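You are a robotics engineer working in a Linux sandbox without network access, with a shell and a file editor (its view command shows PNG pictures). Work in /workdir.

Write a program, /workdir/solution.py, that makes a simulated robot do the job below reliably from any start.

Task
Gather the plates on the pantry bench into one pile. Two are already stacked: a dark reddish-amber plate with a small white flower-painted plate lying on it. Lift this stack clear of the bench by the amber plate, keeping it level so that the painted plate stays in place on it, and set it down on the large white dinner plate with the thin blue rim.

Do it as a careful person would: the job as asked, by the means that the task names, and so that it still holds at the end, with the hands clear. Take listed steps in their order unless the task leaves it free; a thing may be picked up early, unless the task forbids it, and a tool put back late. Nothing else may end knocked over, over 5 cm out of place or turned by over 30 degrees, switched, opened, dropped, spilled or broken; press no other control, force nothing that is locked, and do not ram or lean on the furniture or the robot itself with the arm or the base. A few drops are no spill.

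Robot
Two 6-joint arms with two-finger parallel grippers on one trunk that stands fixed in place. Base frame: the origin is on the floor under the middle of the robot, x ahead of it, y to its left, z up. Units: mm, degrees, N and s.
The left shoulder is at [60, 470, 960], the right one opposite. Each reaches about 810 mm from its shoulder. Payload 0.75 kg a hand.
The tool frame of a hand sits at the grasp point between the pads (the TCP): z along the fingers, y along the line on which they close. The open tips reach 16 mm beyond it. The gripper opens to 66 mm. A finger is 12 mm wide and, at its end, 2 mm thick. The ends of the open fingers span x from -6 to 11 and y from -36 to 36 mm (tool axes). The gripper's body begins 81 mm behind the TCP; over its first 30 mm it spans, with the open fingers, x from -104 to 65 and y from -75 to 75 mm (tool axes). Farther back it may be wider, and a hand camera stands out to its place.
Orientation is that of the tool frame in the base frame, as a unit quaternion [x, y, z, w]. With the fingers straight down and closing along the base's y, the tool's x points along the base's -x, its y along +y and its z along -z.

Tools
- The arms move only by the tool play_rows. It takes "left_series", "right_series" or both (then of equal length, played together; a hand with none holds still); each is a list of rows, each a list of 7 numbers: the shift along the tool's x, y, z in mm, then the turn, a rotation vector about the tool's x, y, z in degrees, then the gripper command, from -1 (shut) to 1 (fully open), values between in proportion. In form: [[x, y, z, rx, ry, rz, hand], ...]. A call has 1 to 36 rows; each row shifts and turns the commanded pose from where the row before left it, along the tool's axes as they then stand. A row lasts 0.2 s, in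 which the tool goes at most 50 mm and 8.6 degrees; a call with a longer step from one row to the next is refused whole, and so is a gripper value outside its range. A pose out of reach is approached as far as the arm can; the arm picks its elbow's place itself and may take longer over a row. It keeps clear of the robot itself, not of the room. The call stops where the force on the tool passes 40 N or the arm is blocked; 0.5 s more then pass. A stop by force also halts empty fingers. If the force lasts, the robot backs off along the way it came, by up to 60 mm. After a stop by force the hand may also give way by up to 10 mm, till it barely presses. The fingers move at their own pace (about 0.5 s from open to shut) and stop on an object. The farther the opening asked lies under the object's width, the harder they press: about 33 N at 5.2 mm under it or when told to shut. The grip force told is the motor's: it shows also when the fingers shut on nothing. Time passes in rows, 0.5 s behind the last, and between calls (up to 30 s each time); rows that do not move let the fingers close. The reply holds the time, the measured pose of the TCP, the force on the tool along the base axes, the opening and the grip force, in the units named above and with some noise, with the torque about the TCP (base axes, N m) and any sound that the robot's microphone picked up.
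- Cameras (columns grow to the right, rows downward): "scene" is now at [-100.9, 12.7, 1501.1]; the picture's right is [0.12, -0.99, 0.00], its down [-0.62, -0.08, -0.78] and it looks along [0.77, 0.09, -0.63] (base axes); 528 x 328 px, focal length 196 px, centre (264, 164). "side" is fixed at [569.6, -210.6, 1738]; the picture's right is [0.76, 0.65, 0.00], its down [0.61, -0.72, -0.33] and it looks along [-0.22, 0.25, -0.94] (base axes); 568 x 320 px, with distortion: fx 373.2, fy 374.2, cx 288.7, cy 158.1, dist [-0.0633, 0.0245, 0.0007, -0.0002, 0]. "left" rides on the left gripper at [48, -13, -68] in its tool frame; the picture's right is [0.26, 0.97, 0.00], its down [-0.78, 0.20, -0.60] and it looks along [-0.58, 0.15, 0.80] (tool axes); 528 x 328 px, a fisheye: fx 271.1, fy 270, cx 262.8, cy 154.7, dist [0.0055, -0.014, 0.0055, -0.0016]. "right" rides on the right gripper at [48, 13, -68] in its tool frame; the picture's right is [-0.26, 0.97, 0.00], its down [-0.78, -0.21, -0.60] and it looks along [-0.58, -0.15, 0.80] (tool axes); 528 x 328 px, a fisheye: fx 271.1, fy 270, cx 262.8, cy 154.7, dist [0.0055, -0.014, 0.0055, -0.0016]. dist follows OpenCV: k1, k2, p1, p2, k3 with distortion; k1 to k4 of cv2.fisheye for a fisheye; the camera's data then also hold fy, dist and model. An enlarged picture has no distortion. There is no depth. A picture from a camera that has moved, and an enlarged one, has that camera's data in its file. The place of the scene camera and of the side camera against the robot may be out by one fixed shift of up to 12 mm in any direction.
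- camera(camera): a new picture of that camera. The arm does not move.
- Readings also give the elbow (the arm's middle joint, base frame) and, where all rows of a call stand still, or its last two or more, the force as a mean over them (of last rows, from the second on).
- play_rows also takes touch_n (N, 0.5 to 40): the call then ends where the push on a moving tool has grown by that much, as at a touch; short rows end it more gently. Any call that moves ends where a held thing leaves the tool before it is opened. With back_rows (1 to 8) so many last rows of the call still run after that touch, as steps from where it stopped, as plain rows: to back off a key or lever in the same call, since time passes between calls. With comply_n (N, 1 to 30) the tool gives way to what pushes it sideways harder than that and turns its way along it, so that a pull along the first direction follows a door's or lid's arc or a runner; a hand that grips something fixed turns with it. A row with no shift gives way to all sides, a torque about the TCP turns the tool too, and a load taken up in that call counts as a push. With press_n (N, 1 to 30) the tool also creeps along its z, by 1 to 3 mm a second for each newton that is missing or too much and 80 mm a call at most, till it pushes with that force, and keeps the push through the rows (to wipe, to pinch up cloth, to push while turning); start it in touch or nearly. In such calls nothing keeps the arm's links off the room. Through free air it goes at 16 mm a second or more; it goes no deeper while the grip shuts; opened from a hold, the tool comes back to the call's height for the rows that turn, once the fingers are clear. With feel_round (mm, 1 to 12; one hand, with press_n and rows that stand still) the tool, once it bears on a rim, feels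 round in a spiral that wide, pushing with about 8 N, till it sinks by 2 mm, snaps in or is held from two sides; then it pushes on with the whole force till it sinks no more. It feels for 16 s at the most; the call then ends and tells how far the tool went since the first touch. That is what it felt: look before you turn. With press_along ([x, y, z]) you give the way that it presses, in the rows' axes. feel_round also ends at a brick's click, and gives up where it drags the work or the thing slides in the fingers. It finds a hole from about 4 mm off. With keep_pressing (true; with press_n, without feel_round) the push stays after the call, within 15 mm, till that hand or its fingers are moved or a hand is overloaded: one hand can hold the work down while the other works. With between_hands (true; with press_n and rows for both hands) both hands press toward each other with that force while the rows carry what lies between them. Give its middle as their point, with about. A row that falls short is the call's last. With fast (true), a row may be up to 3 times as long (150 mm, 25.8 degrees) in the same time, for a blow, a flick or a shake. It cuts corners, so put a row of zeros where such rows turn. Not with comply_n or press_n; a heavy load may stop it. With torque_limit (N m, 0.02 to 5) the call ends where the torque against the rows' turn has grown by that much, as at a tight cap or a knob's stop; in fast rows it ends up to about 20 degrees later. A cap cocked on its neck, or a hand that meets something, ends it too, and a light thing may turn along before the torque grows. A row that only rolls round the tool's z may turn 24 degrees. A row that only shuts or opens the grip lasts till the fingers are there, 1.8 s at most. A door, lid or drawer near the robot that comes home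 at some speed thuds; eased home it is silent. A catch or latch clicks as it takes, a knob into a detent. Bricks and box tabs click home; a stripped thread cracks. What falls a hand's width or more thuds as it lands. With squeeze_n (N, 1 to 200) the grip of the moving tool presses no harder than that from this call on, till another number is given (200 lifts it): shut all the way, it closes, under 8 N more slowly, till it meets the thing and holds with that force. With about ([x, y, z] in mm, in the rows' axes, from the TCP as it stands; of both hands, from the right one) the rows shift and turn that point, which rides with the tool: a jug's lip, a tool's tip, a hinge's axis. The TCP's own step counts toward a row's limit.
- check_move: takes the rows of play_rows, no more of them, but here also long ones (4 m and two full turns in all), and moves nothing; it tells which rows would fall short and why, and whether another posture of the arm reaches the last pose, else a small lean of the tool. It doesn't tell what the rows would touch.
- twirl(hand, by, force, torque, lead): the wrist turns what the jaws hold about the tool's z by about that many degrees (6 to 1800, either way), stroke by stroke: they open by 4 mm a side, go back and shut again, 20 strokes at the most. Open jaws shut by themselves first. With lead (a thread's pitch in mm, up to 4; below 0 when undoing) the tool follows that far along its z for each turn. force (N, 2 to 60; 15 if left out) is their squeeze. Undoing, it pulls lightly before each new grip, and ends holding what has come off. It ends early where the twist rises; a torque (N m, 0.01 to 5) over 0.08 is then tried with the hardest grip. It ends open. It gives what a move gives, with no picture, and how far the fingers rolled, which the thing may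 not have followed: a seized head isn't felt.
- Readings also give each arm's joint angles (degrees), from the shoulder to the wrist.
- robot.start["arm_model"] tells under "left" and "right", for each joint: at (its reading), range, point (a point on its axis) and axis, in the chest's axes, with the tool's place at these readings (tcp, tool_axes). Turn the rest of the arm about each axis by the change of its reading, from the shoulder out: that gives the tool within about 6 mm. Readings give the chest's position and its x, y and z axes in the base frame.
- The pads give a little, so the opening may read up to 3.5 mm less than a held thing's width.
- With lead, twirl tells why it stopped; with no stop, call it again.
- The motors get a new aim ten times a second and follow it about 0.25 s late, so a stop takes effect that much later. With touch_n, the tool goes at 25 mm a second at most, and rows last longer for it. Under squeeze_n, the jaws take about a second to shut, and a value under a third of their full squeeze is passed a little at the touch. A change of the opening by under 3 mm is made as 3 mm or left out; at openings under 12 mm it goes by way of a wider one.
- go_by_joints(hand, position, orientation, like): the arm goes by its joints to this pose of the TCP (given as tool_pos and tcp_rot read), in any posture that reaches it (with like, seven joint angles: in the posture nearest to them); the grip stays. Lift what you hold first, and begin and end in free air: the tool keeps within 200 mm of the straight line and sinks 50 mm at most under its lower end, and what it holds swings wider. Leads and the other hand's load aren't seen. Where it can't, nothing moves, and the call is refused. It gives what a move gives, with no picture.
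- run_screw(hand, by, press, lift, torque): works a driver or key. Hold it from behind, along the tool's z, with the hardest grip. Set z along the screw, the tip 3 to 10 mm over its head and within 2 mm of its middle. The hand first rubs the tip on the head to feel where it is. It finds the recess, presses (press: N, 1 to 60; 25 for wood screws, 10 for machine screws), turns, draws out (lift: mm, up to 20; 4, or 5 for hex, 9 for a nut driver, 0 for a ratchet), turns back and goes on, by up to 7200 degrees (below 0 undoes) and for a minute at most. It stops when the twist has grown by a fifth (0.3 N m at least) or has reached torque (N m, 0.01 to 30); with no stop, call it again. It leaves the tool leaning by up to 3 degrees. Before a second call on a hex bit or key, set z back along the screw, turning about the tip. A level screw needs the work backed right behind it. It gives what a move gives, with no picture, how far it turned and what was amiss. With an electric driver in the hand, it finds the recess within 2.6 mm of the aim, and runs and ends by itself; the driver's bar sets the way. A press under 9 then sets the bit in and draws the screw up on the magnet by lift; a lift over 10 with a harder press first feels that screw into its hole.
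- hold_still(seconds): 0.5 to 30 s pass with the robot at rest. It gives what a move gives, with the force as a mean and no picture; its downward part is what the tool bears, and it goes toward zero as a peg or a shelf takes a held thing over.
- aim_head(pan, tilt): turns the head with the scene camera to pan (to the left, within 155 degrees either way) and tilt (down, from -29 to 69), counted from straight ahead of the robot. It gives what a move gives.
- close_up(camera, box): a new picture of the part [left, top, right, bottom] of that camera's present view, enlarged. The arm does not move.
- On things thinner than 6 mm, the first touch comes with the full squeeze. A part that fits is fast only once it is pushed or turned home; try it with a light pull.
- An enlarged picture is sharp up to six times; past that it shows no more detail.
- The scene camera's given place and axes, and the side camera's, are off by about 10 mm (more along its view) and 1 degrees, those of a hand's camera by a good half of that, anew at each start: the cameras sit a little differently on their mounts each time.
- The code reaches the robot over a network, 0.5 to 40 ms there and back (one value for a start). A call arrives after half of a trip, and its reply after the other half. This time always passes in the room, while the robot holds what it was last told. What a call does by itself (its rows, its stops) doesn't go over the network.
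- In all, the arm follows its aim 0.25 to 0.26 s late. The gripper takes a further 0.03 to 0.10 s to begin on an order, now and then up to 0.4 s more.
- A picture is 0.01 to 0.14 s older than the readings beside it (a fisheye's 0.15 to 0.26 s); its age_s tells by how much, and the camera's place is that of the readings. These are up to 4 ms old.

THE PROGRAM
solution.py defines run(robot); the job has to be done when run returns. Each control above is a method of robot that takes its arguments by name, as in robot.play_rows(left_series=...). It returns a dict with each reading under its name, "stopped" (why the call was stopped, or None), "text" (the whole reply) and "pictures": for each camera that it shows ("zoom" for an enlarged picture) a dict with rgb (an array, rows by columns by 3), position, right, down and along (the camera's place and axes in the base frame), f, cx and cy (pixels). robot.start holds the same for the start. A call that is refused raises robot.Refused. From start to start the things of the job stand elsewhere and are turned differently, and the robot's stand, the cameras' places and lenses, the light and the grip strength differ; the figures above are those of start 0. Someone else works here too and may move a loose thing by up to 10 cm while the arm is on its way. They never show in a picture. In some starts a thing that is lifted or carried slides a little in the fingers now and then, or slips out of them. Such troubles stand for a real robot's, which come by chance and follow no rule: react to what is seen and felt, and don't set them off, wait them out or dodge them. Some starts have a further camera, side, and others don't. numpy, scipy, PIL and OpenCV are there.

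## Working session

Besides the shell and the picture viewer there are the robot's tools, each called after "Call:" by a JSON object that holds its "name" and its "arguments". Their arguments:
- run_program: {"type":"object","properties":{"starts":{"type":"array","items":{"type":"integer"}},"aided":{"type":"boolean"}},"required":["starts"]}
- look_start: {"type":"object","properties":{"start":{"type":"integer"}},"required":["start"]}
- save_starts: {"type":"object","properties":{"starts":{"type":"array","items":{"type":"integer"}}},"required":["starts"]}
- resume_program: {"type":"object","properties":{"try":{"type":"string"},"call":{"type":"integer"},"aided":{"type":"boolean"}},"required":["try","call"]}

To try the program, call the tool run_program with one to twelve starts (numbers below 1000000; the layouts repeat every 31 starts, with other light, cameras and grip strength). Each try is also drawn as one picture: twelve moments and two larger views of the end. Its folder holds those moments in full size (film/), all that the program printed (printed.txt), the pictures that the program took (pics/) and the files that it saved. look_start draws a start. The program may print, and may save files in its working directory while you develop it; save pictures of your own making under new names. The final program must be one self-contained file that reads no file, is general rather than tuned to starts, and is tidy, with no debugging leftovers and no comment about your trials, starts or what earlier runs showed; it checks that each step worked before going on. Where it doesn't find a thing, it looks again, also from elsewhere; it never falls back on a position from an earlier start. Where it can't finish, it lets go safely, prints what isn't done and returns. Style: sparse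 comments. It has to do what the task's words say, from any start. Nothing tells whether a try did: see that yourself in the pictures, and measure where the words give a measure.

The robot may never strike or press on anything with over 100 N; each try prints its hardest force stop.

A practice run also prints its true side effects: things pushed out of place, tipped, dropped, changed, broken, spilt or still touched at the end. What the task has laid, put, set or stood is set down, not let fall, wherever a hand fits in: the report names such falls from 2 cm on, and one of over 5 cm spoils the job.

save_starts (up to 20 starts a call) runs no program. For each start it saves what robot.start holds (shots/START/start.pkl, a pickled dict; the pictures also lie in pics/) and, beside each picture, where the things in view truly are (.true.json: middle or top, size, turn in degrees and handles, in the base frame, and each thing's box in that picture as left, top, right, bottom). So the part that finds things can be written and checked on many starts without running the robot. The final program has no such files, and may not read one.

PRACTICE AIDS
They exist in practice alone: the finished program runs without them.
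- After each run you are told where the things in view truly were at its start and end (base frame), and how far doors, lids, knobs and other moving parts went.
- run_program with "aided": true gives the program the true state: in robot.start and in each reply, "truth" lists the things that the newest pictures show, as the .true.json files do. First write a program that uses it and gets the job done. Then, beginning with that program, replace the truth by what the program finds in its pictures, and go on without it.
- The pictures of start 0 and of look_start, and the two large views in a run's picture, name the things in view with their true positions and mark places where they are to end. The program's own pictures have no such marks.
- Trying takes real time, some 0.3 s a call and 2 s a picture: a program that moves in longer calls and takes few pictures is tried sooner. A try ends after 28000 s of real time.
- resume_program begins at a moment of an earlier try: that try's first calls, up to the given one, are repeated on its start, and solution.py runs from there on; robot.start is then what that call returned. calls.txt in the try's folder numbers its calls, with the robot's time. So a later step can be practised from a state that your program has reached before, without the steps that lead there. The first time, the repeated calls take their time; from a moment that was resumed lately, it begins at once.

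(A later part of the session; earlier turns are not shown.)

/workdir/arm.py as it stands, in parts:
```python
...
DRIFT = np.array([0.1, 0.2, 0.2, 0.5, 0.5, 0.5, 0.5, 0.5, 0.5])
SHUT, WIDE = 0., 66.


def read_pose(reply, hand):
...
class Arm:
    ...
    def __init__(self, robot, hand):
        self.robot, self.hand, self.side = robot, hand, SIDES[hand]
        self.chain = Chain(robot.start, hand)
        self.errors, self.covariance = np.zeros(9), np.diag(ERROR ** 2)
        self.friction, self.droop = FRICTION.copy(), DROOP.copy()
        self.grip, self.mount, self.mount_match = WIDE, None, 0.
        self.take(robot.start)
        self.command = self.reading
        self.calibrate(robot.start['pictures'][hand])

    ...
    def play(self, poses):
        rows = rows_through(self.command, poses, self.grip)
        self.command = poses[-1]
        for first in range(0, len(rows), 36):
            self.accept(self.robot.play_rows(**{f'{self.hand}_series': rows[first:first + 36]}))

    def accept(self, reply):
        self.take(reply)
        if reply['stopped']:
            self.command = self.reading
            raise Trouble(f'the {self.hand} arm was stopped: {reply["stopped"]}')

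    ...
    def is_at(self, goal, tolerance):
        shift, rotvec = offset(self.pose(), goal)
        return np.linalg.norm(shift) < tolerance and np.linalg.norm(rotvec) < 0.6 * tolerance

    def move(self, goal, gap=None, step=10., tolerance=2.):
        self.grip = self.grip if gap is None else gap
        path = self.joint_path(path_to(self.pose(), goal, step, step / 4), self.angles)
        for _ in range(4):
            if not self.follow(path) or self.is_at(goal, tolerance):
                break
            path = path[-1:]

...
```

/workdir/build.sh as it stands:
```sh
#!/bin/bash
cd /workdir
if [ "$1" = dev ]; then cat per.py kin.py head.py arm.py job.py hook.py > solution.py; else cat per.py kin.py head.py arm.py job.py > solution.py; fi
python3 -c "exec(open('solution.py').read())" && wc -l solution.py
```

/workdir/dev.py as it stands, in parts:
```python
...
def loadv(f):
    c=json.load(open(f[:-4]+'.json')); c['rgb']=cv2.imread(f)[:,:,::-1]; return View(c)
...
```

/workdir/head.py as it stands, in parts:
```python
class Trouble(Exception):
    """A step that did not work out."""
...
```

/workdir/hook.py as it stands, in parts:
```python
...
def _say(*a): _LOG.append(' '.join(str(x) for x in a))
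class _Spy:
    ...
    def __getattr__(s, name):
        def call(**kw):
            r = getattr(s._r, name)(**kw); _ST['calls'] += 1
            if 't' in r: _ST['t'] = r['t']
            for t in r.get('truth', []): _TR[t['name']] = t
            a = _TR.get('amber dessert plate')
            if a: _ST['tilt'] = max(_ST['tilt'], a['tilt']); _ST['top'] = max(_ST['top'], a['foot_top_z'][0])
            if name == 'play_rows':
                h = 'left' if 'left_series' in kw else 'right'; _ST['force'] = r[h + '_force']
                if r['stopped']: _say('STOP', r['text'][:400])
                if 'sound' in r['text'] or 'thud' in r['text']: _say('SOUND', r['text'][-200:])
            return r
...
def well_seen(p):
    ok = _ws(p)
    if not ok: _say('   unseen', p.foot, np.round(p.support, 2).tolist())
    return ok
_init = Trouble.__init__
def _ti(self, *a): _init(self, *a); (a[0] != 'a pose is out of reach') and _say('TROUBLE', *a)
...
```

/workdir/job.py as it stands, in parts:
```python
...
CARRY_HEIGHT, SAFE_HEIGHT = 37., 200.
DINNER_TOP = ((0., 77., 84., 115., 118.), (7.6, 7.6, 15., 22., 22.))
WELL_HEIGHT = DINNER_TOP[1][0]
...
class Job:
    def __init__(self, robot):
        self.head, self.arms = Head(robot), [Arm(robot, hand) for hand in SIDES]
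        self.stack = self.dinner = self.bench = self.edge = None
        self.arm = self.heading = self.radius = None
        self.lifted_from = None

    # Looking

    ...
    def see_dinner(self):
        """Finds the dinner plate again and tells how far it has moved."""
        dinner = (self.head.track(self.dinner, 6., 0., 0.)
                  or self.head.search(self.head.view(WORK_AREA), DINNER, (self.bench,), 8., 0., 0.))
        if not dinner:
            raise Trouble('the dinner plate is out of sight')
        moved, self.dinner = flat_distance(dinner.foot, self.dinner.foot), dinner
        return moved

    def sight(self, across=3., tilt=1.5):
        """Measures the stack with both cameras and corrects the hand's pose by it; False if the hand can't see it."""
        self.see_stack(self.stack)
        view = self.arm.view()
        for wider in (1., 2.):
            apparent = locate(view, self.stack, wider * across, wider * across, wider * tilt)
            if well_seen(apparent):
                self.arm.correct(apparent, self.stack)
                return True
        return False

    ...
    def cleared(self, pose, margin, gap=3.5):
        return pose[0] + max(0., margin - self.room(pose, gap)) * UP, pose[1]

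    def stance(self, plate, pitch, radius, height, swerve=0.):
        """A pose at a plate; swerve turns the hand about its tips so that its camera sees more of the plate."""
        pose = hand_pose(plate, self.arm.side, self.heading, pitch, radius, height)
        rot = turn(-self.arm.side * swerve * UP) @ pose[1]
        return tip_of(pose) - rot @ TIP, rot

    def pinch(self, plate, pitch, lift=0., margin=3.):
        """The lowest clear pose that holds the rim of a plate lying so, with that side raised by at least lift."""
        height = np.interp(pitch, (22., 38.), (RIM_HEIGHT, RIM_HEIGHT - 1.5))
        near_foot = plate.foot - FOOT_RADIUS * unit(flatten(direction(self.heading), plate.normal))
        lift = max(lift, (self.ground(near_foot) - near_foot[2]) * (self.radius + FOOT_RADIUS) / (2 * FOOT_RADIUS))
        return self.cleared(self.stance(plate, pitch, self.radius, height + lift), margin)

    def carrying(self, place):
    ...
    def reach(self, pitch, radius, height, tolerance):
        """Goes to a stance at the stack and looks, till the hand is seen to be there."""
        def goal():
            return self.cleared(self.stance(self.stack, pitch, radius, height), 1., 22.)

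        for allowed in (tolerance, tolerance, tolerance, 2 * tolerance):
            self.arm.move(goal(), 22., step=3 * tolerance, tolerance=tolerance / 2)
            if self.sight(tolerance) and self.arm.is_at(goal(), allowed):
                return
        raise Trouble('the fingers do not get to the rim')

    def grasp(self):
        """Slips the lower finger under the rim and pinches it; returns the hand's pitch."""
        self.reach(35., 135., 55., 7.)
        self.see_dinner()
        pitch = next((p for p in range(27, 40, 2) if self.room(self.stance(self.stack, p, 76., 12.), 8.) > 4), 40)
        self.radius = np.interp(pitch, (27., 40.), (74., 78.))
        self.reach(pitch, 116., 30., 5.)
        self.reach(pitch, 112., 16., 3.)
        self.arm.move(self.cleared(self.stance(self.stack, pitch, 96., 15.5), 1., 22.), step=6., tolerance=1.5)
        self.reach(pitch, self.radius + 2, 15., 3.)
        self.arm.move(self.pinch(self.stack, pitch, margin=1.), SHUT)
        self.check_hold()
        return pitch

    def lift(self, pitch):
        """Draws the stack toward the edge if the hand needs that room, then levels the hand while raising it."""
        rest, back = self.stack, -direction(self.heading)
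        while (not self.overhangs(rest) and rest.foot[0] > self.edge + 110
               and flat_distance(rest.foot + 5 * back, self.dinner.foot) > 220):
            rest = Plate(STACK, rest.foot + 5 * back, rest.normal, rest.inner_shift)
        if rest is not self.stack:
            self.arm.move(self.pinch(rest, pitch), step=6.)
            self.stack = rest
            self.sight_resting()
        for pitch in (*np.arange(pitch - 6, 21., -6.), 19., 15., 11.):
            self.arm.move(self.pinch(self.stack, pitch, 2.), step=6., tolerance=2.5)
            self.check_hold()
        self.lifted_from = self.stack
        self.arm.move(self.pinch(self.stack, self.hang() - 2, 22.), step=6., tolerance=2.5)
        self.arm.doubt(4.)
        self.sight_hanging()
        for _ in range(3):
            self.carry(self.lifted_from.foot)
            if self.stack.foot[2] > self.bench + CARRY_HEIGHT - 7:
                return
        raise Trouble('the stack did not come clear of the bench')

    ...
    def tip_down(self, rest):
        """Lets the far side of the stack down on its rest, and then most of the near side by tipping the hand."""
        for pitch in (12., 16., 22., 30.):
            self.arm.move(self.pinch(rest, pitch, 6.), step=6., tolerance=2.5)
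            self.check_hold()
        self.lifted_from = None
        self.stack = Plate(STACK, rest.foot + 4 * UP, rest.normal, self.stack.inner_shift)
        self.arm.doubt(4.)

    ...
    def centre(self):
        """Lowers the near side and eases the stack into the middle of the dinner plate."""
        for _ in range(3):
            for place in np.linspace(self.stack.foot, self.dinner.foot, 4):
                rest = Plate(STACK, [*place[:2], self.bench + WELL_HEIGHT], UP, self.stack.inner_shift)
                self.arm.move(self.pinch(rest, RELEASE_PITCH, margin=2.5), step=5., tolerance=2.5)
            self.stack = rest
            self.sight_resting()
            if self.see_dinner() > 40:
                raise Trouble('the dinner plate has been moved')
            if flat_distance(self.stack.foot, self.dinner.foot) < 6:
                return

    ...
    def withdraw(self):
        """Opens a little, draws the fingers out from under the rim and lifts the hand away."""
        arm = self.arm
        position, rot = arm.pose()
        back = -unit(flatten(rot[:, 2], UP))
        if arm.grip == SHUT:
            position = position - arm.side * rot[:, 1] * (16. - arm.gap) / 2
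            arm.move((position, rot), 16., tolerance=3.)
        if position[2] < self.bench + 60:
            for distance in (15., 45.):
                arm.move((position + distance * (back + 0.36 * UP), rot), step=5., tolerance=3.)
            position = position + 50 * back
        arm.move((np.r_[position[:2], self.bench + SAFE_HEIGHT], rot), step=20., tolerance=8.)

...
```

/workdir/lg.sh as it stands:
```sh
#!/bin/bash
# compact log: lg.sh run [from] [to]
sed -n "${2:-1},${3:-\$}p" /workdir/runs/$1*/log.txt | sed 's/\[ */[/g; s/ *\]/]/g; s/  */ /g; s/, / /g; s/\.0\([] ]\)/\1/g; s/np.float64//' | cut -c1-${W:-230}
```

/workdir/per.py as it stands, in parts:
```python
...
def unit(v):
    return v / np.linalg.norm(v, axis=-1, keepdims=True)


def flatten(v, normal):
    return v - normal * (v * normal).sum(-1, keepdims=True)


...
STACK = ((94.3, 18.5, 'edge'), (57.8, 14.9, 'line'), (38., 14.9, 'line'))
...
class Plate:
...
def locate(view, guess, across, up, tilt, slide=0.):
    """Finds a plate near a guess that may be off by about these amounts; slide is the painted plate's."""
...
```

```bash
cd /workdir && ls runs/ && ls runs/010_start13/pics | head -40 && W=250 ./lg.sh 010_start13 1 40
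```

```text
003_start0
004_start0
005_start0
006_start1
007_start0
007_start1
007_start13
007_start15
007_start19
007_start2
007_start22
007_start27
007_start28
007_start3
007_start5
007_start7
008_start1
009_start1
010_start0
010_start13
010_start27
000_left.json
000_left.png
000_right.json
000_right.png
000_scene.json
000_scene.png
000_side.json
000_side.png
006_scene.json
006_scene.png
007_zoom.json
007_zoom.png
008_zoom.json
008_zoom.png
009_zoom.json
009_zoom.png
010_zoom.json
010_zoom.png
011_zoom.json
011_zoom.png
015_zoom.json
015_zoom.png
017_left.json
017_left.png
020_zoom.json
020_zoom.png
022_left.json
022_left.png
023_zoom.json
023_zoom.png
025_zoom.json
025_zoom.png
028_left.json
028_left.png
030_zoom.json
030_zoom.png
032_left.json
032_left.png
037_zoom.json
037_zoom.png
== survey None heading None edge 265.7764283177059 bench 877.0532795643213 stack [519.6 -102.2 877.1] dinner [434.6 171.4 877.1] [0.95] None
 12 move x1 goal [359.9 -44. 987.1] p35 miss [0.4 -0.2 2.8] [0.1 -0.1 -0.4] gap 66 F [0.2 -1 -1.2] droop [0. -1.1 -0.7 -0.2 -0.1 -0.] T[527 -90 891] 0 880.0
 15 LOOK r178.6 h103.5 p35.6 fix [-9. 1. -2.7] [-0.6 0. 1.2] sup [0.64 0.52 0.91] [0.8 0.75 0.76] stack [518.8 -102.3 877.9] [0.1 -0.] [-0. 0.1] err [0.5 -0. 0.4 0.3 -0.3 -0.9 -3.8 0.9 1.2] T[527 -90 891] 0 880.0
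 16 move x1 goal [392. -56.1 933.] p35 miss [-1.6 -1.9 -0.7] [0.1 0.3 0.3] gap 21.8 F [-2.6 6.2 -1.5] droop [0.1 -1. -0.7 -0.4 -0. -0.] T[527 -90 891] 0 880.0
 19 LOOK r133.4 h55.2 p34.8 fix [1.5 1.3 -0.8] [0.1 0.3 0.4] sup [0.39 0.39 0.54] [0.83 0.82 0.83] stack [518.7 -102.2 878.] [0.1 -0.] [-0. 0.1] err [0.3 0. 0.6 -0. 0.3 -1.1 -3.9 2.4 1.4] T[527 -90 891] 0 880.0
 21 move x1 goal [409.7 -62.5 908.1] p37 miss [-0.5 1.6 -1.2] [-0.3 -0.2 0.1] gap 21.8 F [1 1.6 -0.1] droop [0.1 -1.1 -0.5 -0.2 -0.1 -0.1] T[527 -90 891] 0 880.0
 24 LOOK r116.3 h31.5 p36.8 fix [-2. -2.3 0.2] [-0. -0.5 -0.4] sup [0.35 0.19 0.58] [0.86 0.8 0.8] stack [518.6 -102.2 878.] [0.1 0.] [-0. 0.1] err [0.6 0.1 0.3 0.2 -0.5 -0.8 -4.1 0.2 1.] T[527 -90 891] 0 880.0
 25 move x1 goal [413.4 -63.9 894.1] p37 miss [-0. -0.3 1.3] [0.1 0.1 0.1] gap 21.8 F [2.2 -1.2 0.1] droop [0.1 -1.1 -0.5 -0.3 -0. -0.2] T[527 -90 891] 0 880.0
 unseen [519.8 -101.7 876.7] [0.22 0.17 0.52]
 unseen [519.8 -101.7 876.7] [0.22 0.17 0.52]
 31 move x3 goal [413.4 -63.9 894.1] p37 miss [0.4 0. 0.4] [0. 0.2 0.] gap 21.8 F [-3 11.2 0.3] droop [0.1 -1.1 -0.5 -0.3 -0. -0.1] T[527 -90 891] 0 880.0
 unseen [520.5 -101.7 876.9] [0.22 0.18 0.52]
 unseen [520.5 -101.7 876.9] [0.22 0.18 0.52]
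 35 move x1 goal [413.4 -63.9 894.1] p37 miss [0.2 0.9 -0.2] [-0.2 -0. 0.] gap 21.8 F [1.8 -4 1.2] droop [0.1 -1.1 -0.5 -0.3 -0. -0.1] T[527 -90 891] 0 880.0
 unseen [520.1 -101.6 877.3] [0.23 0.16 0.53]
 unseen [520.1 -101.6 877.3] [0.23 0.16 0.53]
 42 move x4 goal [413.5 -63.9 894.] p37 miss [0.7 -0. 1.3] [0. 0.1 0.1] gap 21.8 F [1.8 -7.2 0.1] droop [0.1 -1.1 -0.5 -0.2 -0.1 -0.4] T[527 -90 891] 0 880.0
 unseen [520.7 -101.3 876.5] [0.22 0.16 0.52]
 unseen [520.7 -101.3 876.5] [0.22 0.16 0.52]
TROUBLE the fingers do not get to the rim
 47 move x2 goal [398.5 -58.4 897.5] p37 miss [-0.2 -0.1 2.2] [0.1 -0.1 -0.3] gap 21.8 F [-0.4 2.2 -3] droop [0. -1.6 -0.5 -0.2 -0. -0.3] T[527 -90 891] 0 880.0
 48 move x1 goal [370.3 -48.2 908.3] p37 miss [0.1 0.9 -0.7] [-0.1 -0.1 -0.] gap 21.8 F [2.4 -10.2 -1.4] droop [-0. -1.6 -0.4 -0.1 -0.1 -0.3] T[527 -90 891] 0 880.0
 49 move x1 goal [365.6 -46.5 1067.4] p37 miss [0.8 -0.3 -0.3] [0.1 -0.2 -0.4] gap 21.8 F [1.2 -1.6 -0.6] droop [-0. -1.5 -0.6 -0.2 -0.2 -0.1] T[527 -90 891] 0 880.0
== withdraw None heading -20 edge 265.7764283177059 bench 877.0532795643213 stack [518.6 -102.2 878.] dinner [434.9 171.5 877.1] [0.52] ('left' (0.875) [0.15 0.99 0.47 0.43 0.22 0.5])
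== survey None heading -20 edge 265.7764283177059 bench 877.0532795643213 stack [519.5 -102.1 877.1] dinner [434.6 171.4 877.1] [0.95] None
 56 move x1 goal [359.8 -44. 987.2] p35 miss [-0.4 -0.5 -4.] [-0.2 -0. 0.3] gap 66 F [0.9 -2.7 0.9] droop [0. -1.3 -0.5 -0.3 -0.1 -0.1] T[527 -90 891] 0 880.0
 59 LOOK r168.6 h113.3 p34.6 fix [0.8 0.5 -1.1] [-0.1 -0.2 -0.1] sup [0.64 0.59 0.97] [0.7 0.78 0.81] stack [519.2 -102.4 877.5] [0. -0.] [-0. 0.2] err [0.6 0.2 0.3 0.2 -0.6 -0.6 -3.9 0.1 1.] T[527 -90 891] 0 880.0
 60 move x1 goal [392.4 -56.3 932.6] p35 miss [-1.1 -1.2 -1.2] [-0.2 0.2 0.2] gap 22.4 F [-3.7 11.9 -2.4] droop [0. -1.2 -0.6 -0.2 -0. -0.2] T[527 -90 891] 0 880.0
 63 LOOK r133.5 h57 p34.6 fix [-0.2 -0.9 0.6] [0.1 0. 0.] sup [0.39 0.33 0.56] [0.84 0.81 0.82] stack [518.8 -102.3 877.9] [0.1 -0.] [-0. 0.1] err [0.6 0.1 0.4 -0. -0.7 -0.5 -3.6 -0.8 0.9] T[527 -90 891] 0 880.0
 65 move x1 goal [409.8 -62.6 908.] p37 miss [0.3 0.5 2.1] [0.2 -0.1 -0.3] gap 22.4 F [1.4 -0.8 -1] droop [0. -1.3 -0.5 -0.3 -0.1 0.] T[527 -90 891] 0 880.0
 68 LOOK r116.5 h28.6 p37.5 fix [-0.8 -0.5 0.3] [-0.1 -0.1 -0.2] sup [0.32 0.22 0.57] [0.86 0.82 0.82] stack [518.7 -102.2 878.] [0.1 -0.] [-0. 0.1] err [0.7 0.1 0.4 0.2 -0.8 -0.4 -3.5 -1.4 1.3] T[527 -90 891] 0 880.0
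 69 move x1 goal [413.5 -63.9 894.1] p37 miss [0.4 0.1 -1.1] [-0.2 0.1 0.1] gap 22.4 F [1.1 -2.4 -1] droop [-0. -1.3 -0.5 -0.1 0. -0.2] T[527 -90 891] 0 880.0
 unseen [519.8 -101.1 876.8] [0.27 0.18 0.53]
 unseen [519.8 -101.1 876.8] [0.27 0.18 0.53]
 73 move x1 goal [413.5 -63.9 894.] p37 miss [-0.1 0.8 -0.4] [0. -0.3 0.1] gap 22.4 F [1.5 -5.6 -1] droop [0. -1.3 -0.5 -0.2 -0.2 -0.2] T[527 -90 891] 0 880.0
 unseen [519.2 -102. 876.9] [0.27 0.16 0.55]
 unseen [519.2 -102. 876.9] [0.27 0.16 0.55]
 77 move x1 goal [413.5 -63.9 894.1] p37 miss [-0.5 -0.2 -0.3] [0. -0. -0.1] gap 22.4 F [-1.9 4.5 -1.1] droop [0. -1.3 -0.5 -0.2 -0.2 -0.2] T[527 -90 891] 0 880.0
 unseen [519.4 -101.6 876.6] [0.27 0.18 0.52]
 unseen [519.4 -101.6 876.6] [0.27 0.18 0.52]
```

```bash
cd /workdir && W=260 ./lg.sh 010_start0
```

```text
== survey None heading None edge 339.78082466014655 bench 878.8917448280965 stack [471.8 -104.5 878.9] dinner [564.1 173.4 878.9] [0.98] None
 12 move x1 goal [307.6 -60.6 988.9] p35 miss [1. 1.1 -1.1] [-0.2 -0.1 -0.] gap 66.1 F [-0.2 -5.4 0.2] droop [-0.1 -1. -0.4 -0.2 0.1 -0.1] T[450 -114 891] 0 880.0
 15 LOOK r152.7 h101 p37.8 fix [24.3 16.8 -10.] [-2.9 -3.5 -5.2] sup [0.56 0.5 0.61] [0.7 0.87 0.88] stack [471.6 -104.7 879.1] [0. -0.] [0.1 0.1] err [-1.8 0.2 0. 3.4 -2. 2.2 10.5 0.1 0.9] T[450 -114 891] 0 880.0
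 16 move x1 goal [341.2 -69.8 934.1] p35 miss [0.3 -0.6 0.2] [-0.1 0.2 0.1] gap 21.8 F [-1.2 9.4 -1.2] droop [-0.1 -1. -0.4 -0.2 0.2 -0.2] T[450 -114 891] 0 880.0
 19 LOOK r134.9 h54.9 p35.5 fix [0.1 0.1 0.2] [-0.3 0. -0.] sup [0.41 0.43 0.63] [0.82 0.82 0.88] stack [471.3 -104.6 879.3] [0.1 0.] [0.1 0.1] err [-1.9 0.1 0. 3.8 -2. 1.8 11. -0.1 1.1] T[450 -114 891] 0 880.0
 22 move x2 goal [359.3 -74.6 909.4] p27 miss [-0.9 1.1 -1.4] [-0.3 -0.3 0.2] gap 21.8 F [-1.3 7.6 -0.3] droop [-0.1 -1. -0.7 -0.2 -0.1 -0.3] T[450 -114 891] 0 880.0
 25 LOOK r115.1 h31 p27.4 fix [0.3 2. -0.3] [-0.3 0.3 0.4] sup [0.36 0.22 0.6] [0.84 0.96 1] stack [471.3 -104.6 879.3] [0.1 -0.] [0.1 0.] err [-2. -0. 0.4 3.9 -1.4 1.5 10.9 1.6 2.2] T[450 -114 891] 0 880.0
 26 move x1 goal [363.2 -75.6 895.4] p27 miss [-0.8 0.3 -0.6] [-0. -0.1 0.2] gap 21.8 F [-0.3 6.6 -0.4] droop [-0.1 -1. -0.6 -0.2 -0.1 -0.3] T[450 -114 891] 0 880.0
 29 LOOK r112.6 h17 p27.4 fix [-1.2 -0.2 0.5] [-0.2 0.2 0.] sup [0.34 0.23 0.56] [0.87 1 1] stack [471.3 -104.6 879.3] [0.1 -0.] [0.1 0.] err [-2. -0.1 0.6 3.9 -1.1 1.5 10.8 1.7 3.6] T[450 -114 891] 0 880.0
 33 move x4 goal [378.6 -79.8 894.9] p27 miss [-0.4 -0.8 2.] [0.1 0.2 0.] gap 21.8 F [0.3 -6.2 -2] droop [0.1 -1.4 -0.7 -0.2 -0.2 -0.3] T[450 -114 891] 0 880.0
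 37 move x4 goal [397.9 -85. 894.3] p27 miss [0.4 0.7 -1.5] [-0.2 -0.1 0.1] gap 21.8 F [-1.8 5.3 1] droop [0. -1.3 -0.3 -0.3 -0.1 -0.3] T[450 -114 891] 0 880.0
 40 LOOK r74.8 h16.7 p26.9 fix [1.2 0.7 0.1] [0.1 0. 0.1] sup [0.38 0.23 0.49] [0.85 0.82 0.82] stack [471.3 -104.6 879.3] [0. 0.] [0.1 0.] err [-2.1 -0. 0.5 3.8 -1. 1.4 10.8 2.3 3.6] T[450 -114 891] 0 880.0
 43 move x3 goal [399.8 -85.5 892.4] p27 miss [0.9 0.9 -0.7] [-0.1 -0.1 0.3] gap 5.5 F [-3.6 17 2.8] droop [0. -0.9 -0.5 0. -0.1 -0.6] T[452 -115 891] 0 879.0
== grasp 27 heading -15 edge 339.78082466014655 bench 878.8917448280965 stack [471.3 -104.6 879.3] dinner [564.1 173.4 878.9] [0.98] ('left' (1.0) [0.16 1.12 0.49 0.4 0.33 0.37])
 44 move x1 goal [399.8 -85.5 894.9] p19 miss [0.6 1.7 0.5] [-0.2 -0.2 0.2] gap 3.8 F [-2 12.1 1.5] droop [-0. -1. -0.3 0.1 -0.1 -0.7] T[452 -116 891] 0 880.0
 45 move x1 goal [399.8 -85.5 895.] p15 miss [0.6 0.4 0.1] [-0.1 -0. 0.1] gap 3.5 F [-0.4 0.6 1.6] droop [-0.1 -1.1 -0.3 0.2 -0. -0.9] T[451 -115 891] 0 879.0
 49 move x4 goal [399.8 -85.5 899.7] p11 miss [-0.3 -0.9 4.2] [0.5 0.2 -0.4] gap 3.5 F [0 1.8 -3.8] droop [-0.1 -1.7 -0.4 -0.4 -0.2 -0.3] T[452 -114 894] 3 878.0
 51 move x2 goal [399.8 -85.4 914.9] p9 miss [-0.5 -0.5 1.7] [0.4 0. -0.2] gap 3.5 F [-0.2 1.3 -3.9] droop [-0.1 -2.2 -0.5 -0.4 -0.1 -0.2] T[452 -115 914] 4 896.0
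 52 LOOK r74 h13.5 p11 fix [2.2 -1.3 -2.6] [2.2 -0.1 1.2] sup [] [0.92 1 1] stack [474.7 -105.4 902.5] [-4.3 -0.2] [0.2 0.] err [-2.1 1. 0.4 1.4 -2.5 2.2 11.9 1.1 2.1] T[452 -115 914] 4 896.0
 54 move x2 goal [399.8 -85.5 929.4] p11 miss [-0.1 0.2 -0.3] [-0. -0.1 -0.1] gap 3.5 F [1 1.4 -5.3] droop [-0.1 -2.2 -0.7 -0.7 -0.2 -0.2] T[448 -115 929] 0 918.0
 55 LOOK r74 h13.5 p11 fix [-1.2 -0.6 0.7] [0.2 0.1 -0.1] sup [] [0.88 1 1] stack [470.1 -105.7 917.6] [-0.4 0.2] [0.2 0.] err [-2. 1. 0.4 1.2 -2.6 2.4 11.5 1.1 1.5] T[448 -115 929] 0 918.0
== lift None heading -15 edge 339.78082466014655 bench 878.8917448280965 stack [470.1 -105.7 917.6] dinner [564.1 173.4 878.9] [0.98] ('left' (1.0) [0.14 1.35 0.42 0.44 0.34 0.38])
 57 move x1 goal [403.9 -35.9 929.4] p11 miss [-0.2 -0.7 -0.2] [0.3 0.2 -0.2] gap 3.5 F [-1.5 13.5 -4.6] droop [-0. -2.1 -0.7 -0.9 -0.2 0.1] T[458 -45 925] 1 911.0
 58 LOOK r74 h13.5 p11 fix [2.2 0.7 -2.9] [-0.3 0.9 0.5] sup [] [0.86 0.98 1] stack [480.3 -35.4 912.1] [0.8 -0.6] [0.2 0.1] err [-2. 1. 0.5 1. -1.6 2.2 14. 4.8 1.] T[458 -45 925] 1 911.0
 60 move x2 goal [411.6 33.9 929.4] p11 miss [0.4 -0.6 -0.1] [0.3 0.1 -0.1] gap 3.5 F [-1.8 5.7 -4.3] droop [0. -1.8 -0.7 -1. -0.5 0.] T[465 29 927] 0 915.0
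 61 LOOK r74 h13.5 p11 fix [2. 2.8 -1.] [0.1 -0.4 0.1] sup [] [0.82 0.98 1] stack [487.3 38. 914.6] [0.2 -0.3] [0.2 0.1] err [-1.8 1.1 0.4 1.3 -2.1 1.9 17.4 6.8 0.1] T[465 29 927] 0 915.0
 63 move x2 goal [419.4 103.6 929.4] p11 miss [0.3 1. -0.8] [-0.2 -0.2 -0.1] gap 3.5 F [-0.2 -5.5 -5.4] droop [-0. -1.6 -0.6 -0.9 -0.5 -0.] T[472 95 929] 0 917.0
 64 LOOK r74 h13.5 p11 fix [1. 1.3 -0.9] [0.1 -0.3 -0.1] sup [] [0.85 0.99 1] stack [494.3 104.1 916.3] [-0.4 0.] [0.2 0.1] err [-1.7 1.2 0.3 1.6 -2.5 1.9 18.9 7.7 -1.1] T[472 95 929] 0 917.0
 65 move x1 goal [427.2 173.4 929.4] p11 miss [-0.8 1.6 -1.8] [-0.3 -0.2 0.3] gap 3.5 F [-1.8 0.3 -6] droop [-0. -1.7 -0.4 -0.7 -0.4 -0.1] T[480 164 930] 1 918.0
 66 LOOK r74 h13.5 p11 fix [0.7 1.1 -1.6] [0.2 -0.3 0.1] sup [] [0.72 1 1] stack [502.9 173.2 916.9] [-0.7 0.2] [0.2 0.1] err [-1.6 1.2 0.2 1.9 -2.8 1.6 19.8 8.2 -3.5] T[480 164 930] 1 918.0
 68 move x1 goal [427.2 173.4 918.] p11 miss [-1.1 0.8 0.9] [-0. 0. -0.1] gap 3.5 F [1.2 -4.8 -8.7] droop [-0. -1.8 -0.3 -0.7 -0.4 -0.1] T[480 164 916] 0 905.0
 69 LOOK r74 h13.5 p11 fix [-0.1 0.5 -0.9] [0. -0.1 0.1] sup [] [0.74 1 1] stack [502.2 173.3 902.9] [-0.1 -0.2] [0.2 0.1] err [-1.6 1.3 0.2 1.9 -2.9 1.7 19.7 8.2 -3.9] T[480 164 916] 0 905.0
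 72 move x3 goal [427.2 173.4 906.] p12 miss [0. 1.7 -1.1] [-0.1 -0.5 -0.] gap 3.5 F [1.2 -5 -3] droop [-0. -1.5 -0.3 -0.1 -0.2 -0.3] T[479 162 908] 0 897.0
 75 move x3 goal [427.2 173.4 906.] p16 miss [0.5 0.5 -2.1] [-0.4 -0. -0.2] gap 3.5 F [-2.4 -1.4 -0.8] droop [-0. -0.8 -0.4 -0.1 0. -0.3] T[477 162 908] 1 894.0
 77 move x2 goal [427.2 173.4 906.] p22 miss [-0.4 0.6 -1.6] [-0.4 -0.2 -0.3] gap 4.3 F [0.9 -2.9 2.4] droop [0.2 -0.4 -0.2 -0. 0.3 -0.2] T[477 162 907] 2 892.0
 79 move x2 goal [427.2 173.4 905.2] p30 miss [-1.3 0.4 -1.2] [-0.4 -0.1 0.1] gap 6.1 F [-0.4 8.2 6.9] droop [0.5 -0.1 -0.2 0.7 0.4 -0.3] T[478 160 907] 3 890.0
 82 LOOK r76.1 h13.2 p28.5 fix [-4.9 -5.1 5.5] [-1.4 0.9 -1.8] sup [0.32 0.18 0.69] [0.64 0.82 0.84] stack [498.9 169.3 894.9] [2.9 -0.5] [0.3 0.1] err [-1.4 0.3 -0.5 4.3 -1.6 0.7 17.9 8.3 -2.6] T[478 160 907] 3 889.0
== deliver None heading 0 edge 339.78082466014655 bench 878.8917448280965 stack [498.9 169.3 894.9] dinner [564.2 173.4 878.9] [0.72] ('left' (1.0) [0.14 0.95 0.47 0.56 0.56 0.29])
 86 move x4 goal [422.8 169.3 898.5] p38 miss [2.2 3.5 -1.2] [-0.1 -0.6 -0.4] gap 11 F [-6.3 -3.5 10.3] droop [-0.5 0.2 0.3 0.8 0.2 -0.7] T[476 159 907] 5 887.0
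 87 move x1 goal [444.6 170.7 911.5] p38 miss [-2.5 -1.8 -1.6] [-0.5 -0.1 0.6] gap 6.7 F [-0.7 2.1 11] droop [-0.5 0.2 0.3 0.8 0.2 -0.7] T[501 159 904] 7 881.0
 91 move x4 goal [466.3 172. 903.] p38 miss [-2.5 -3.7 0.3] [-0.1 0.4 0.4] gap 7.8 F [4.8 1.1 8] droop [0.6 0.1 0.2 1.2 0.4 -1.4] T[523 161 899] 3 882.0
 95 move x4 goal [488.1 173.4 898.5] p38 miss [2.8 2.8 0.4] [0.2 -0.4 -0.7] gap 8.4 F [-2.4 -0.1 6.2] droop [-0.4 0.1 0.3 1.2 0.3 -0.7] T[540 154 897] 1 883.0
 98 LOOK r80.6 h12.3 p36.5 fix [0.8 -1.4 -0.4] [-0.3 -0.1 -0.5] sup [0.18 0.25 0.68] [0.54 0.77 0.77] stack [566.6 164.7 882.5] [2.3 -0.1] [-2.9 -1.] err [-1.5 0.9 -1.3 5. -1.6 0.5 16.9 9.2 -1.3] T[540 154 897] 2 883.0
 103 move x4 goal [485.7 164.7 898.8] p38 miss [-1.4 -2.6 0.8] [0.1 0.3 0.3] gap 8.4 F [2.9 2.8 8] droop [0.3 0.1 0.1 1. 0.5 -1.3] T[541 153 897] 1 883.0
 104 move x1 goal [484.9 168.4 898.8] p38 miss [-0.6 0.6 0.7] [-0. -0.2 0.1] gap 8.1 F [4.2 -0.9 7.3] droop [0.3 0. 0.1 1.1 0.3 -1.4] T[540 153 897] 1 883.0
 105 move x1 goal [484.1 172. 898.9] p38 miss [0.3 1.5 0.3] [0.1 -0.5 -0.3] gap 8.1 F [4.6 -1.3 6.7] droop [0.3 0.1 0. 1.3 0.3 -1.4] T[538 155 897] 2 883.0
 107 move x2 goal [483.2 175.7 899.1] p38 miss [0.9 2.2 -0.] [-0. -0.3 -0.7] gap 8.1 F [3.4 -1.3 4.4] droop [0.1 0. 0. 1.6 0.2 -1.4] T[536 158 897] 2 883.0
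 110 LOOK r81 h12.4 p36.2 fix [-0.7 -0.6 0.2] [-0.2 0.1 -0.1] sup [0.22 0.27 0.65] [0.52 0.76 0.78] stack [561.7 167.7 883.3] [2.5 -0.5] [-2.9 -0.7] err [-1.5 0.8 -1.2 5.3 -1.5 0.3 17. 8.7 -0.5] T[536 158 897] 2 883.0
 112 move x1 goal [480.7 167.7 899.5] p38 miss [-0.6 -1.4 1.] [0.2 0.6 0.6] gap 8.1 F [0.8 -4.2 8.6] droop [0.1 -0.1 0.2 1.2 0.4 -1.5] T[537 156 897] 2 883.0
 113 move x1 goal [480.9 170.4 899.4] p38 miss [-0.7 -0.2 0.4] [0.3 -0.1 0.1] gap 8.1 F [5.8 -5.8 5.2] droop [0.2 -0.1 0.2 1.1 0.2 -1.3] T[536 156 897] 2 883.0
 114 move x1 goal [481.1 173.1 899.2] p38 miss [0.7 1. -0.2] [-0.2 -0.4 -0.5] gap 8.1 F [4.8 -1.4 6.7] droop [0.2 -0. 0.1 1.4 0.2 -1.4] T[535 157 897] 2 883.0
 118 move x4 goal [481.3 175.7 899.1] p38 miss [1.5 1.9 -0.1] [0.1 -0.3 -0.3] gap 8.1 F [-1.2 2.2 5.8] droop [-0.3 0. 0.1 1.3 -0.2 -0.9] T[535 159 897] 2 883.0
 121 LOOK r80.9 h12.8 p35.8 fix [0.1 -0.1 0.5] [-0. -0.1 -0.] sup [0.22 0.25 0.67] [0.52 0.76 0.78] stack [560.1 169. 883.5] [2.5 -0.4] [-3. -0.7] err [-1.5 0.8 -1.3 5.5 -1.5 0.2 17. 8.5 -0.1] T[535 159 897] 2 883.0
== centre None heading 0 edge 339.78082466014655 bench 878.8917448280965 stack [560.1 169. 883.5] dinner [561.6 175.6 878.9] [0.84] ('left' (1.0) [0.4 0.98 0.51 0.19 0.46 0.7])
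 123 move x1 goal [482.4 174.1 902.9] p38 miss [0.4 -0.5 0.3] [0.2 0.1 -0.1] gap 15.1 F [-0.5 1.3 6.7] droop [-0.3 0. 0.1 1.1 -0.2 -0.7] T[535 159 897] 2 883.0
 127 move x4 goal [467.4 174.1 908.3] p38 miss [1.3 0.5 3.5] [0.7 0.2 0.3] gap 16.2 F [-0.8 2.5 -0.1] droop [-0. -0.8 -0.3 0.3 0.1 -0.9] T[521 159 898] 2 883.0
 130 move x3 goal [437.4 174.2 919.1] p38 miss [0.5 1.6 -0.7] [-0.1 -0.4 -0.1] gap 16.2 F [-1.8 4.5 -0.9] droop [-0.1 -1.1 -0.6 0.3 -0.1 -0.9] T[521 160 896] 0 885.0
 131 move x1 goal [432.4 174.2 1069.] p38 miss [1.5 -1.1 -0.2] [0.1 -0.2 -0.1] gap 16.2 F [-0.9 1.5 -1.7] droop [-0.1 -0.9 -0.8 0.2 -0.2 -0.9] T[521 160 896] 0 885.0
== withdraw None heading 0 edge 339.78082466014655 bench 878.8917448280965 stack [560.1 169. 883.5] dinner [561.6 175.6 878.9] [0.84] ('left' (1.0) [0.26 0.94 0.52 0.44 0.36 0.44])
== survey None heading 0 edge 339.78082466014655 bench 878.8917448280965 stack [545.1 169.4 882.8] dinner [545.7 177.5 878.9] [0.98] None
```

```bash
cd /workdir && python3 tile.py v/t.png 2 runs/010_start13/pics/028_left.png runs/010_start13/pics/032_left.png runs/010_start13/pics/030_zoom.png $(ls runs/010_start0/pics/*left.png | sed -n 5p); cat tile.py; ls runs/010_start0/pics/*left.png runs/010_start0/film; cat lib0.py | head -30
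```

```text
import sys,cv2,numpy as np
out=sys.argv[1]; n=int(sys.argv[2]); fs=sys.argv[3:]
ims=[cv2.imread(f) for f in fs]
H=max(i.shape[0] for i in ims); W=max(i.shape[1] for i in ims)
T=[]
for f,i in zip(fs,ims):
    c=np.zeros((H,W,3),np.uint8); c[:i.shape[0],:i.shape[1]]=i
    cv2.putText(c,'/'.join(f.split('/')[1::2])[-28:-4],(4,14),0,0.45,(0,255,0),1); T.append(c)
while len(T)%n: T.append(T[0]*0)
cv2.imwrite(out,np.vstack([np.hstack(T[i:i+n]) for i in range(0,len(T),n)]))
runs/010_start0/pics/000_left.png
runs/010_start0/pics/017_left.png
runs/010_start0/pics/022_left.png
runs/010_start0/pics/029_left.png
runs/010_start0/pics/033_left.png
runs/010_start0/pics/047_left.png
runs/010_start0/pics/098_left.png
runs/010_start0/pics/117_left.png
runs/010_start0/pics/131_left.png
runs/010_start0/pics/144_left.png

runs/010_start0/film:
00_0s.png
01_9s.png
02_27s.png
03_40s.png
04_58s.png
05_72s.png
06_90s.png
07_101s.png
08_118s.png
09_133s.png
10_157s.png
11_171s.png
import numpy as np, cv2, pickle, time
from scipy.spatial.transform import Rotation as Rot

def pose_of(r, h):
    return np.array(r[h+'_tool_pos'], float), Rot.from_quat(r[h+'_tcp_rot']).as_matrix()

def tool_axes(az, pitch, yup=1):
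    a, t = np.radians([az, pitch])
    f = np.array([np.cos(a), np.sin(a), 0.]); u = np.array([0, 0, 1.])
    z = f*np.cos(t) - u*np.sin(t); y = yup*(f*np.sin(t) + u*np.cos(t))
    return np.column_stack([np.cross(y, z), y, z])

def rows_to(p0, R0, p1, R1, g, mm=30., deg=7.):
    rv = Rot.from_matrix(R0.T @ R1).as_rotvec()
    n = int(max(1, np.ceil(np.linalg.norm(p1-p0)/mm), np.ceil(np.degrees(np.linalg.norm(rv))/deg)))
    rows = []; R = R0
    for i in range(n):
        rows.append([*map(float, R.T @ (p1-p0)/n), *map(float, np.degrees(rv)/n), float(g)])
        R = R @ Rot.from_rotvec(rv/n).as_matrix()
    return rows

def brief(r, h):
    p, R = pose_of(r, h)
    return f"t={r['t']} p={p} pitch={np.degrees(-np.arcsin(R[2,2])):.1f} az={np.degrees(np.arctan2(R[1,2],R[0,2])):.1f} xtilt={np.degrees(np.arcsin(R[2,0])):.1f} F={r[h+'_force']} T={r[h+'_wrist_torque']} gap={r[h+'_finger_gap']} gf={r[h+'_finger_force']} stop={r['stopped']}"

class Arm:
    def __init__(s, robot, h):
        s.robot, s.h = robot, h
        s.r = robot.start
        s.p, s.R = pose_of(s.r, h); s.g = 1.
```

View /workdir/v/t.png

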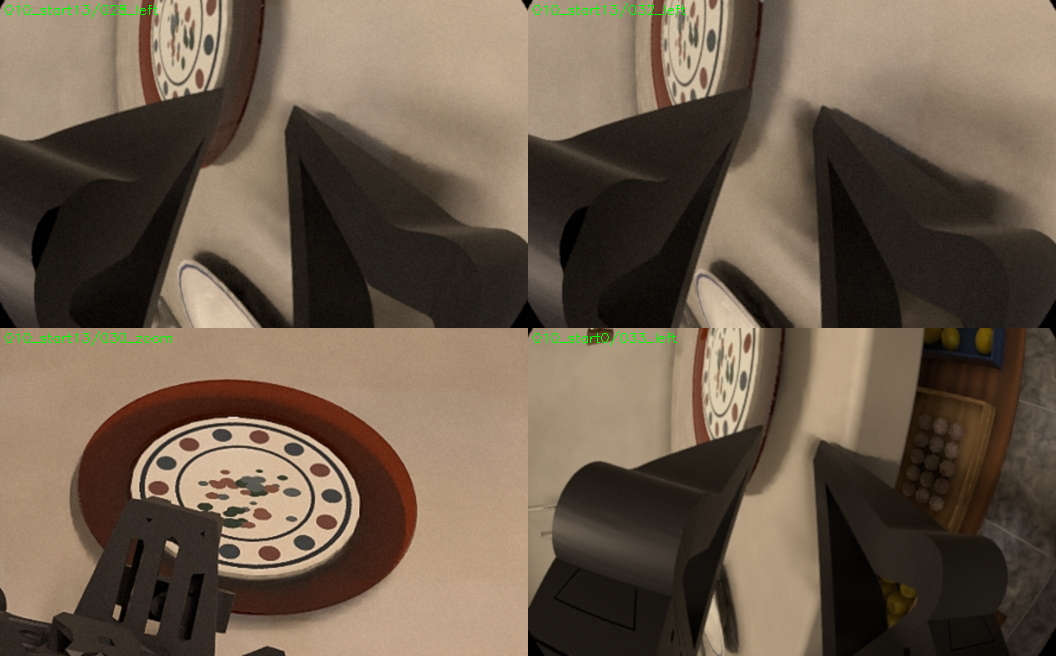

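```bash
cd /workdir && cat > fp.py <<'EOF'
exec(open('dev.py').read())
rng=np.random.default_rng(1)
for run,foot,files in (('010_start13',(527,-90,880),['022','028','032']),('010_start0',(450,-114,880),['022','029','033','047'])):
    for f in files:
        v=loadv(f'runs/{run}/pics/{f}_left.png')
        best=max((locate(v,Plate(STACK,np.array(foot)+rng.normal(size=3)*8),15,15,4) for _ in range(4)),key=lambda p:p.support.sum())
        best=locate(v,best,3,3,1.5)
        rows=[]
        for k in range(16):
            d=unit(rng.normal(size=3))*rng.uniform(8,30)
            p=locate(v,Plate(STACK,best.foot+d,best.normal),3,3,1.5)
            near=lambda q:q.foot-85*unit(flatten(q.foot-v.position,q.normal))
            rows.append((np.linalg.norm(near(p)-near(best)),p.support.mean(),p.support.min()))
        rows=np.array(rows); bad=rows[rows[:,0]>3]
        print(run,f,np.round(best.support,2).tolist(),'nbad',len(bad),'top bad',[tuple(np.round(b,2).tolist()) for b in bad[np.argsort(-bad[:,1])[:3]]])
EOF
time python3 fp.py
```

```text
010_start13 022 [0.38, 0.39, 0.54] nbad 5 top bad [(21.91, 0.16, 0.12), (25.63, 0.12, 0.07), (26.7, 0.04, 0.01)]
010_start13 028 [0.35, 0.18, 0.59] nbad 5 top bad [(18.77, 0.14, 0.1), (15.34, 0.14, 0.07), (17.19, 0.14, 0.03)]
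010_start13 032 [0.22, 0.16, 0.52] nbad 7 top bad [(19.92, 0.17, 0.07), (10.23, 0.15, 0.11), (10.16, 0.15, 0.03)]
010_start0 022 [0.41, 0.43, 0.63] nbad 0 top bad []
010_start0 029 [0.36, 0.22, 0.6] nbad 6 top bad [(26.17, 0.18, 0.15), (27.02, 0.18, 0.14), (33.74, 0.1, 0.0)]
010_start0 033 [0.34, 0.23, 0.56] nbad 8 top bad [(26.64, 0.21, 0.19), (25.74, 0.21, 0.19), (25.03, 0.21, 0.18)]
010_start0 047 [0.39, 0.23, 0.49] nbad 2 top bad [(13.33, 0.14, 0.08), (33.4, 0.06, 0.0)]
real	1m21.687s
user	1m18.423s
sys	0m3.252s
```

```bash
cd /workdir && python3 - <<'EOF'
import re
def sub(f,a,b,n=1):
    s=open(f).read(); assert s.count(a)>=1,(f,a); open(f,'w').write(s.replace(a,b) if n==0 else s.replace(a,b,n))
sub('job.py',"            if well_seen(apparent):\n","            if apparent.support.max() > 0.35 and apparent.support.mean() > 0.24:\n")
sub('job.py',"""        for allowed in (tolerance, tolerance, tolerance, 2 * tolerance):
            self.arm.move(goal(), 22., step=3 * tolerance, tolerance=tolerance / 2)
            if self.sight(tolerance) and self.arm.is_at(goal(), allowed):
                return
""","""        for allowed in (tolerance, tolerance, tolerance, 2 * tolerance):
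            self.arm.move(goal(), 22., step=3 * tolerance, tolerance=tolerance / 2)
            self.sight(tolerance)
            if self.arm.is_at(goal(), allowed):
                return
""")
sub('job.py',"DINNER_TOP = ((0., 77., 84., 115., 118.), (7.6, 7.6, 15., 22., 22.))","DINNER_TOP = ((0., 74., 84., 115., 118.), (5., 5., 15., 22., 22.))")
sub('job.py',"""        return self.cleared(self.stance(plate, pitch, self.radius, height + lift), margin)
""","""        gap = np.interp(pitch, (20., 38.), (3.5, 9.))
        return self.cleared(self.stance(plate, pitch, self.radius, height + lift), margin, gap)
""")
sub('job.py',"""        self.arm.move(self.pinch(self.stack, pitch, margin=1.), SHUT)
""","""        self.arm.squeeze = LIGHT
        self.arm.move(self.pinch(self.stack, pitch, margin=1.), SHUT)
""")
sub('job.py',"""        for pitch in (*np.arange(pitch - 6, 21., -6.), 19., 15., 11.):
""","""        for pitch in (*np.arange(pitch - 6, 21., -6.), 19., 15., 11.):
            self.arm.squeeze = LIGHT if pitch > 20 else FIRM
""")
sub('job.py',"""        for pitch in (12., 16., 22., 30.):
""","""        for pitch in (12., 16., 22., 30.):
            self.arm.squeeze = LIGHT if pitch > 20 else FIRM
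""")
sub('job.py',"""            position = position - arm.side * rot[:, 1] * (16. - arm.gap) / 2
""","""            position = position - arm.side * rot[:, 1] * (16. - arm.gap) / 2
            arm.droop = self.free_droop
""")
sub('job.py',"""        self.arm.squeeze = LIGHT
        self.arm.move(self.pinch(self.stack, pitch, margin=1.), SHUT)
""","""        self.arm.squeeze, self.free_droop = LIGHT, self.arm.droop
        self.arm.move(self.pinch(self.stack, pitch, margin=1.), SHUT)
""")
sub('job.py',"        self.lifted_from = None\n\n    # Looking","        self.lifted_from = self.free_droop = None\n\n    # Looking")
sub('job.py',"self.dinner.foot) < 6:\n                return","self.dinner.foot) < 8:\n                return")
sub('arm.py',"SHUT, WIDE = 0., 66.\n","SHUT, WIDE = 0., 66.\nLIGHT, FIRM = 12., 200.\n")
sub('arm.py',"self.grip, self.mount, self.mount_match = WIDE, None, 0.","self.grip, self.squeeze = WIDE, FIRM\n        self.mount, self.mount_match = None, 0.")
sub('arm.py',"""            self.accept(self.robot.play_rows(**{f'{self.hand}_series': rows[first:first + 36]}))""","""            series = {f'{self.hand}_series': rows[first:first + 36]}
            self.accept(self.robot.play_rows(squeeze_n=self.squeeze, **series))""")
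sub('hook.py',"_init = Trouble.__init__","""_sight = Job.sight
def _s(j, *a):
    r = _sight(j, *a)
    if not r: _say('   hand blind')
    return r
Job.sight = _s
_init = Trouble.__init__""")
sub('hook.py',"_ST['force'] = r[h + '_force']","_ST['force'] = r[h + '_force'] + [r[h + '_finger_force']]")
sub('hook.py',"""return '' if not a else f"T{a['centre']} {a['tilt']} {a['foot_top_z'][0]}\"""","""d = _TR.get('dinner plate')
    return '' if not a else f"T{a['centre']} {a['tilt']} {a['foot_top_z'][0]} D{d and d['centre'][:2]}\"""")
EOF
./build.sh dev
```

```text
953 solution.py
```

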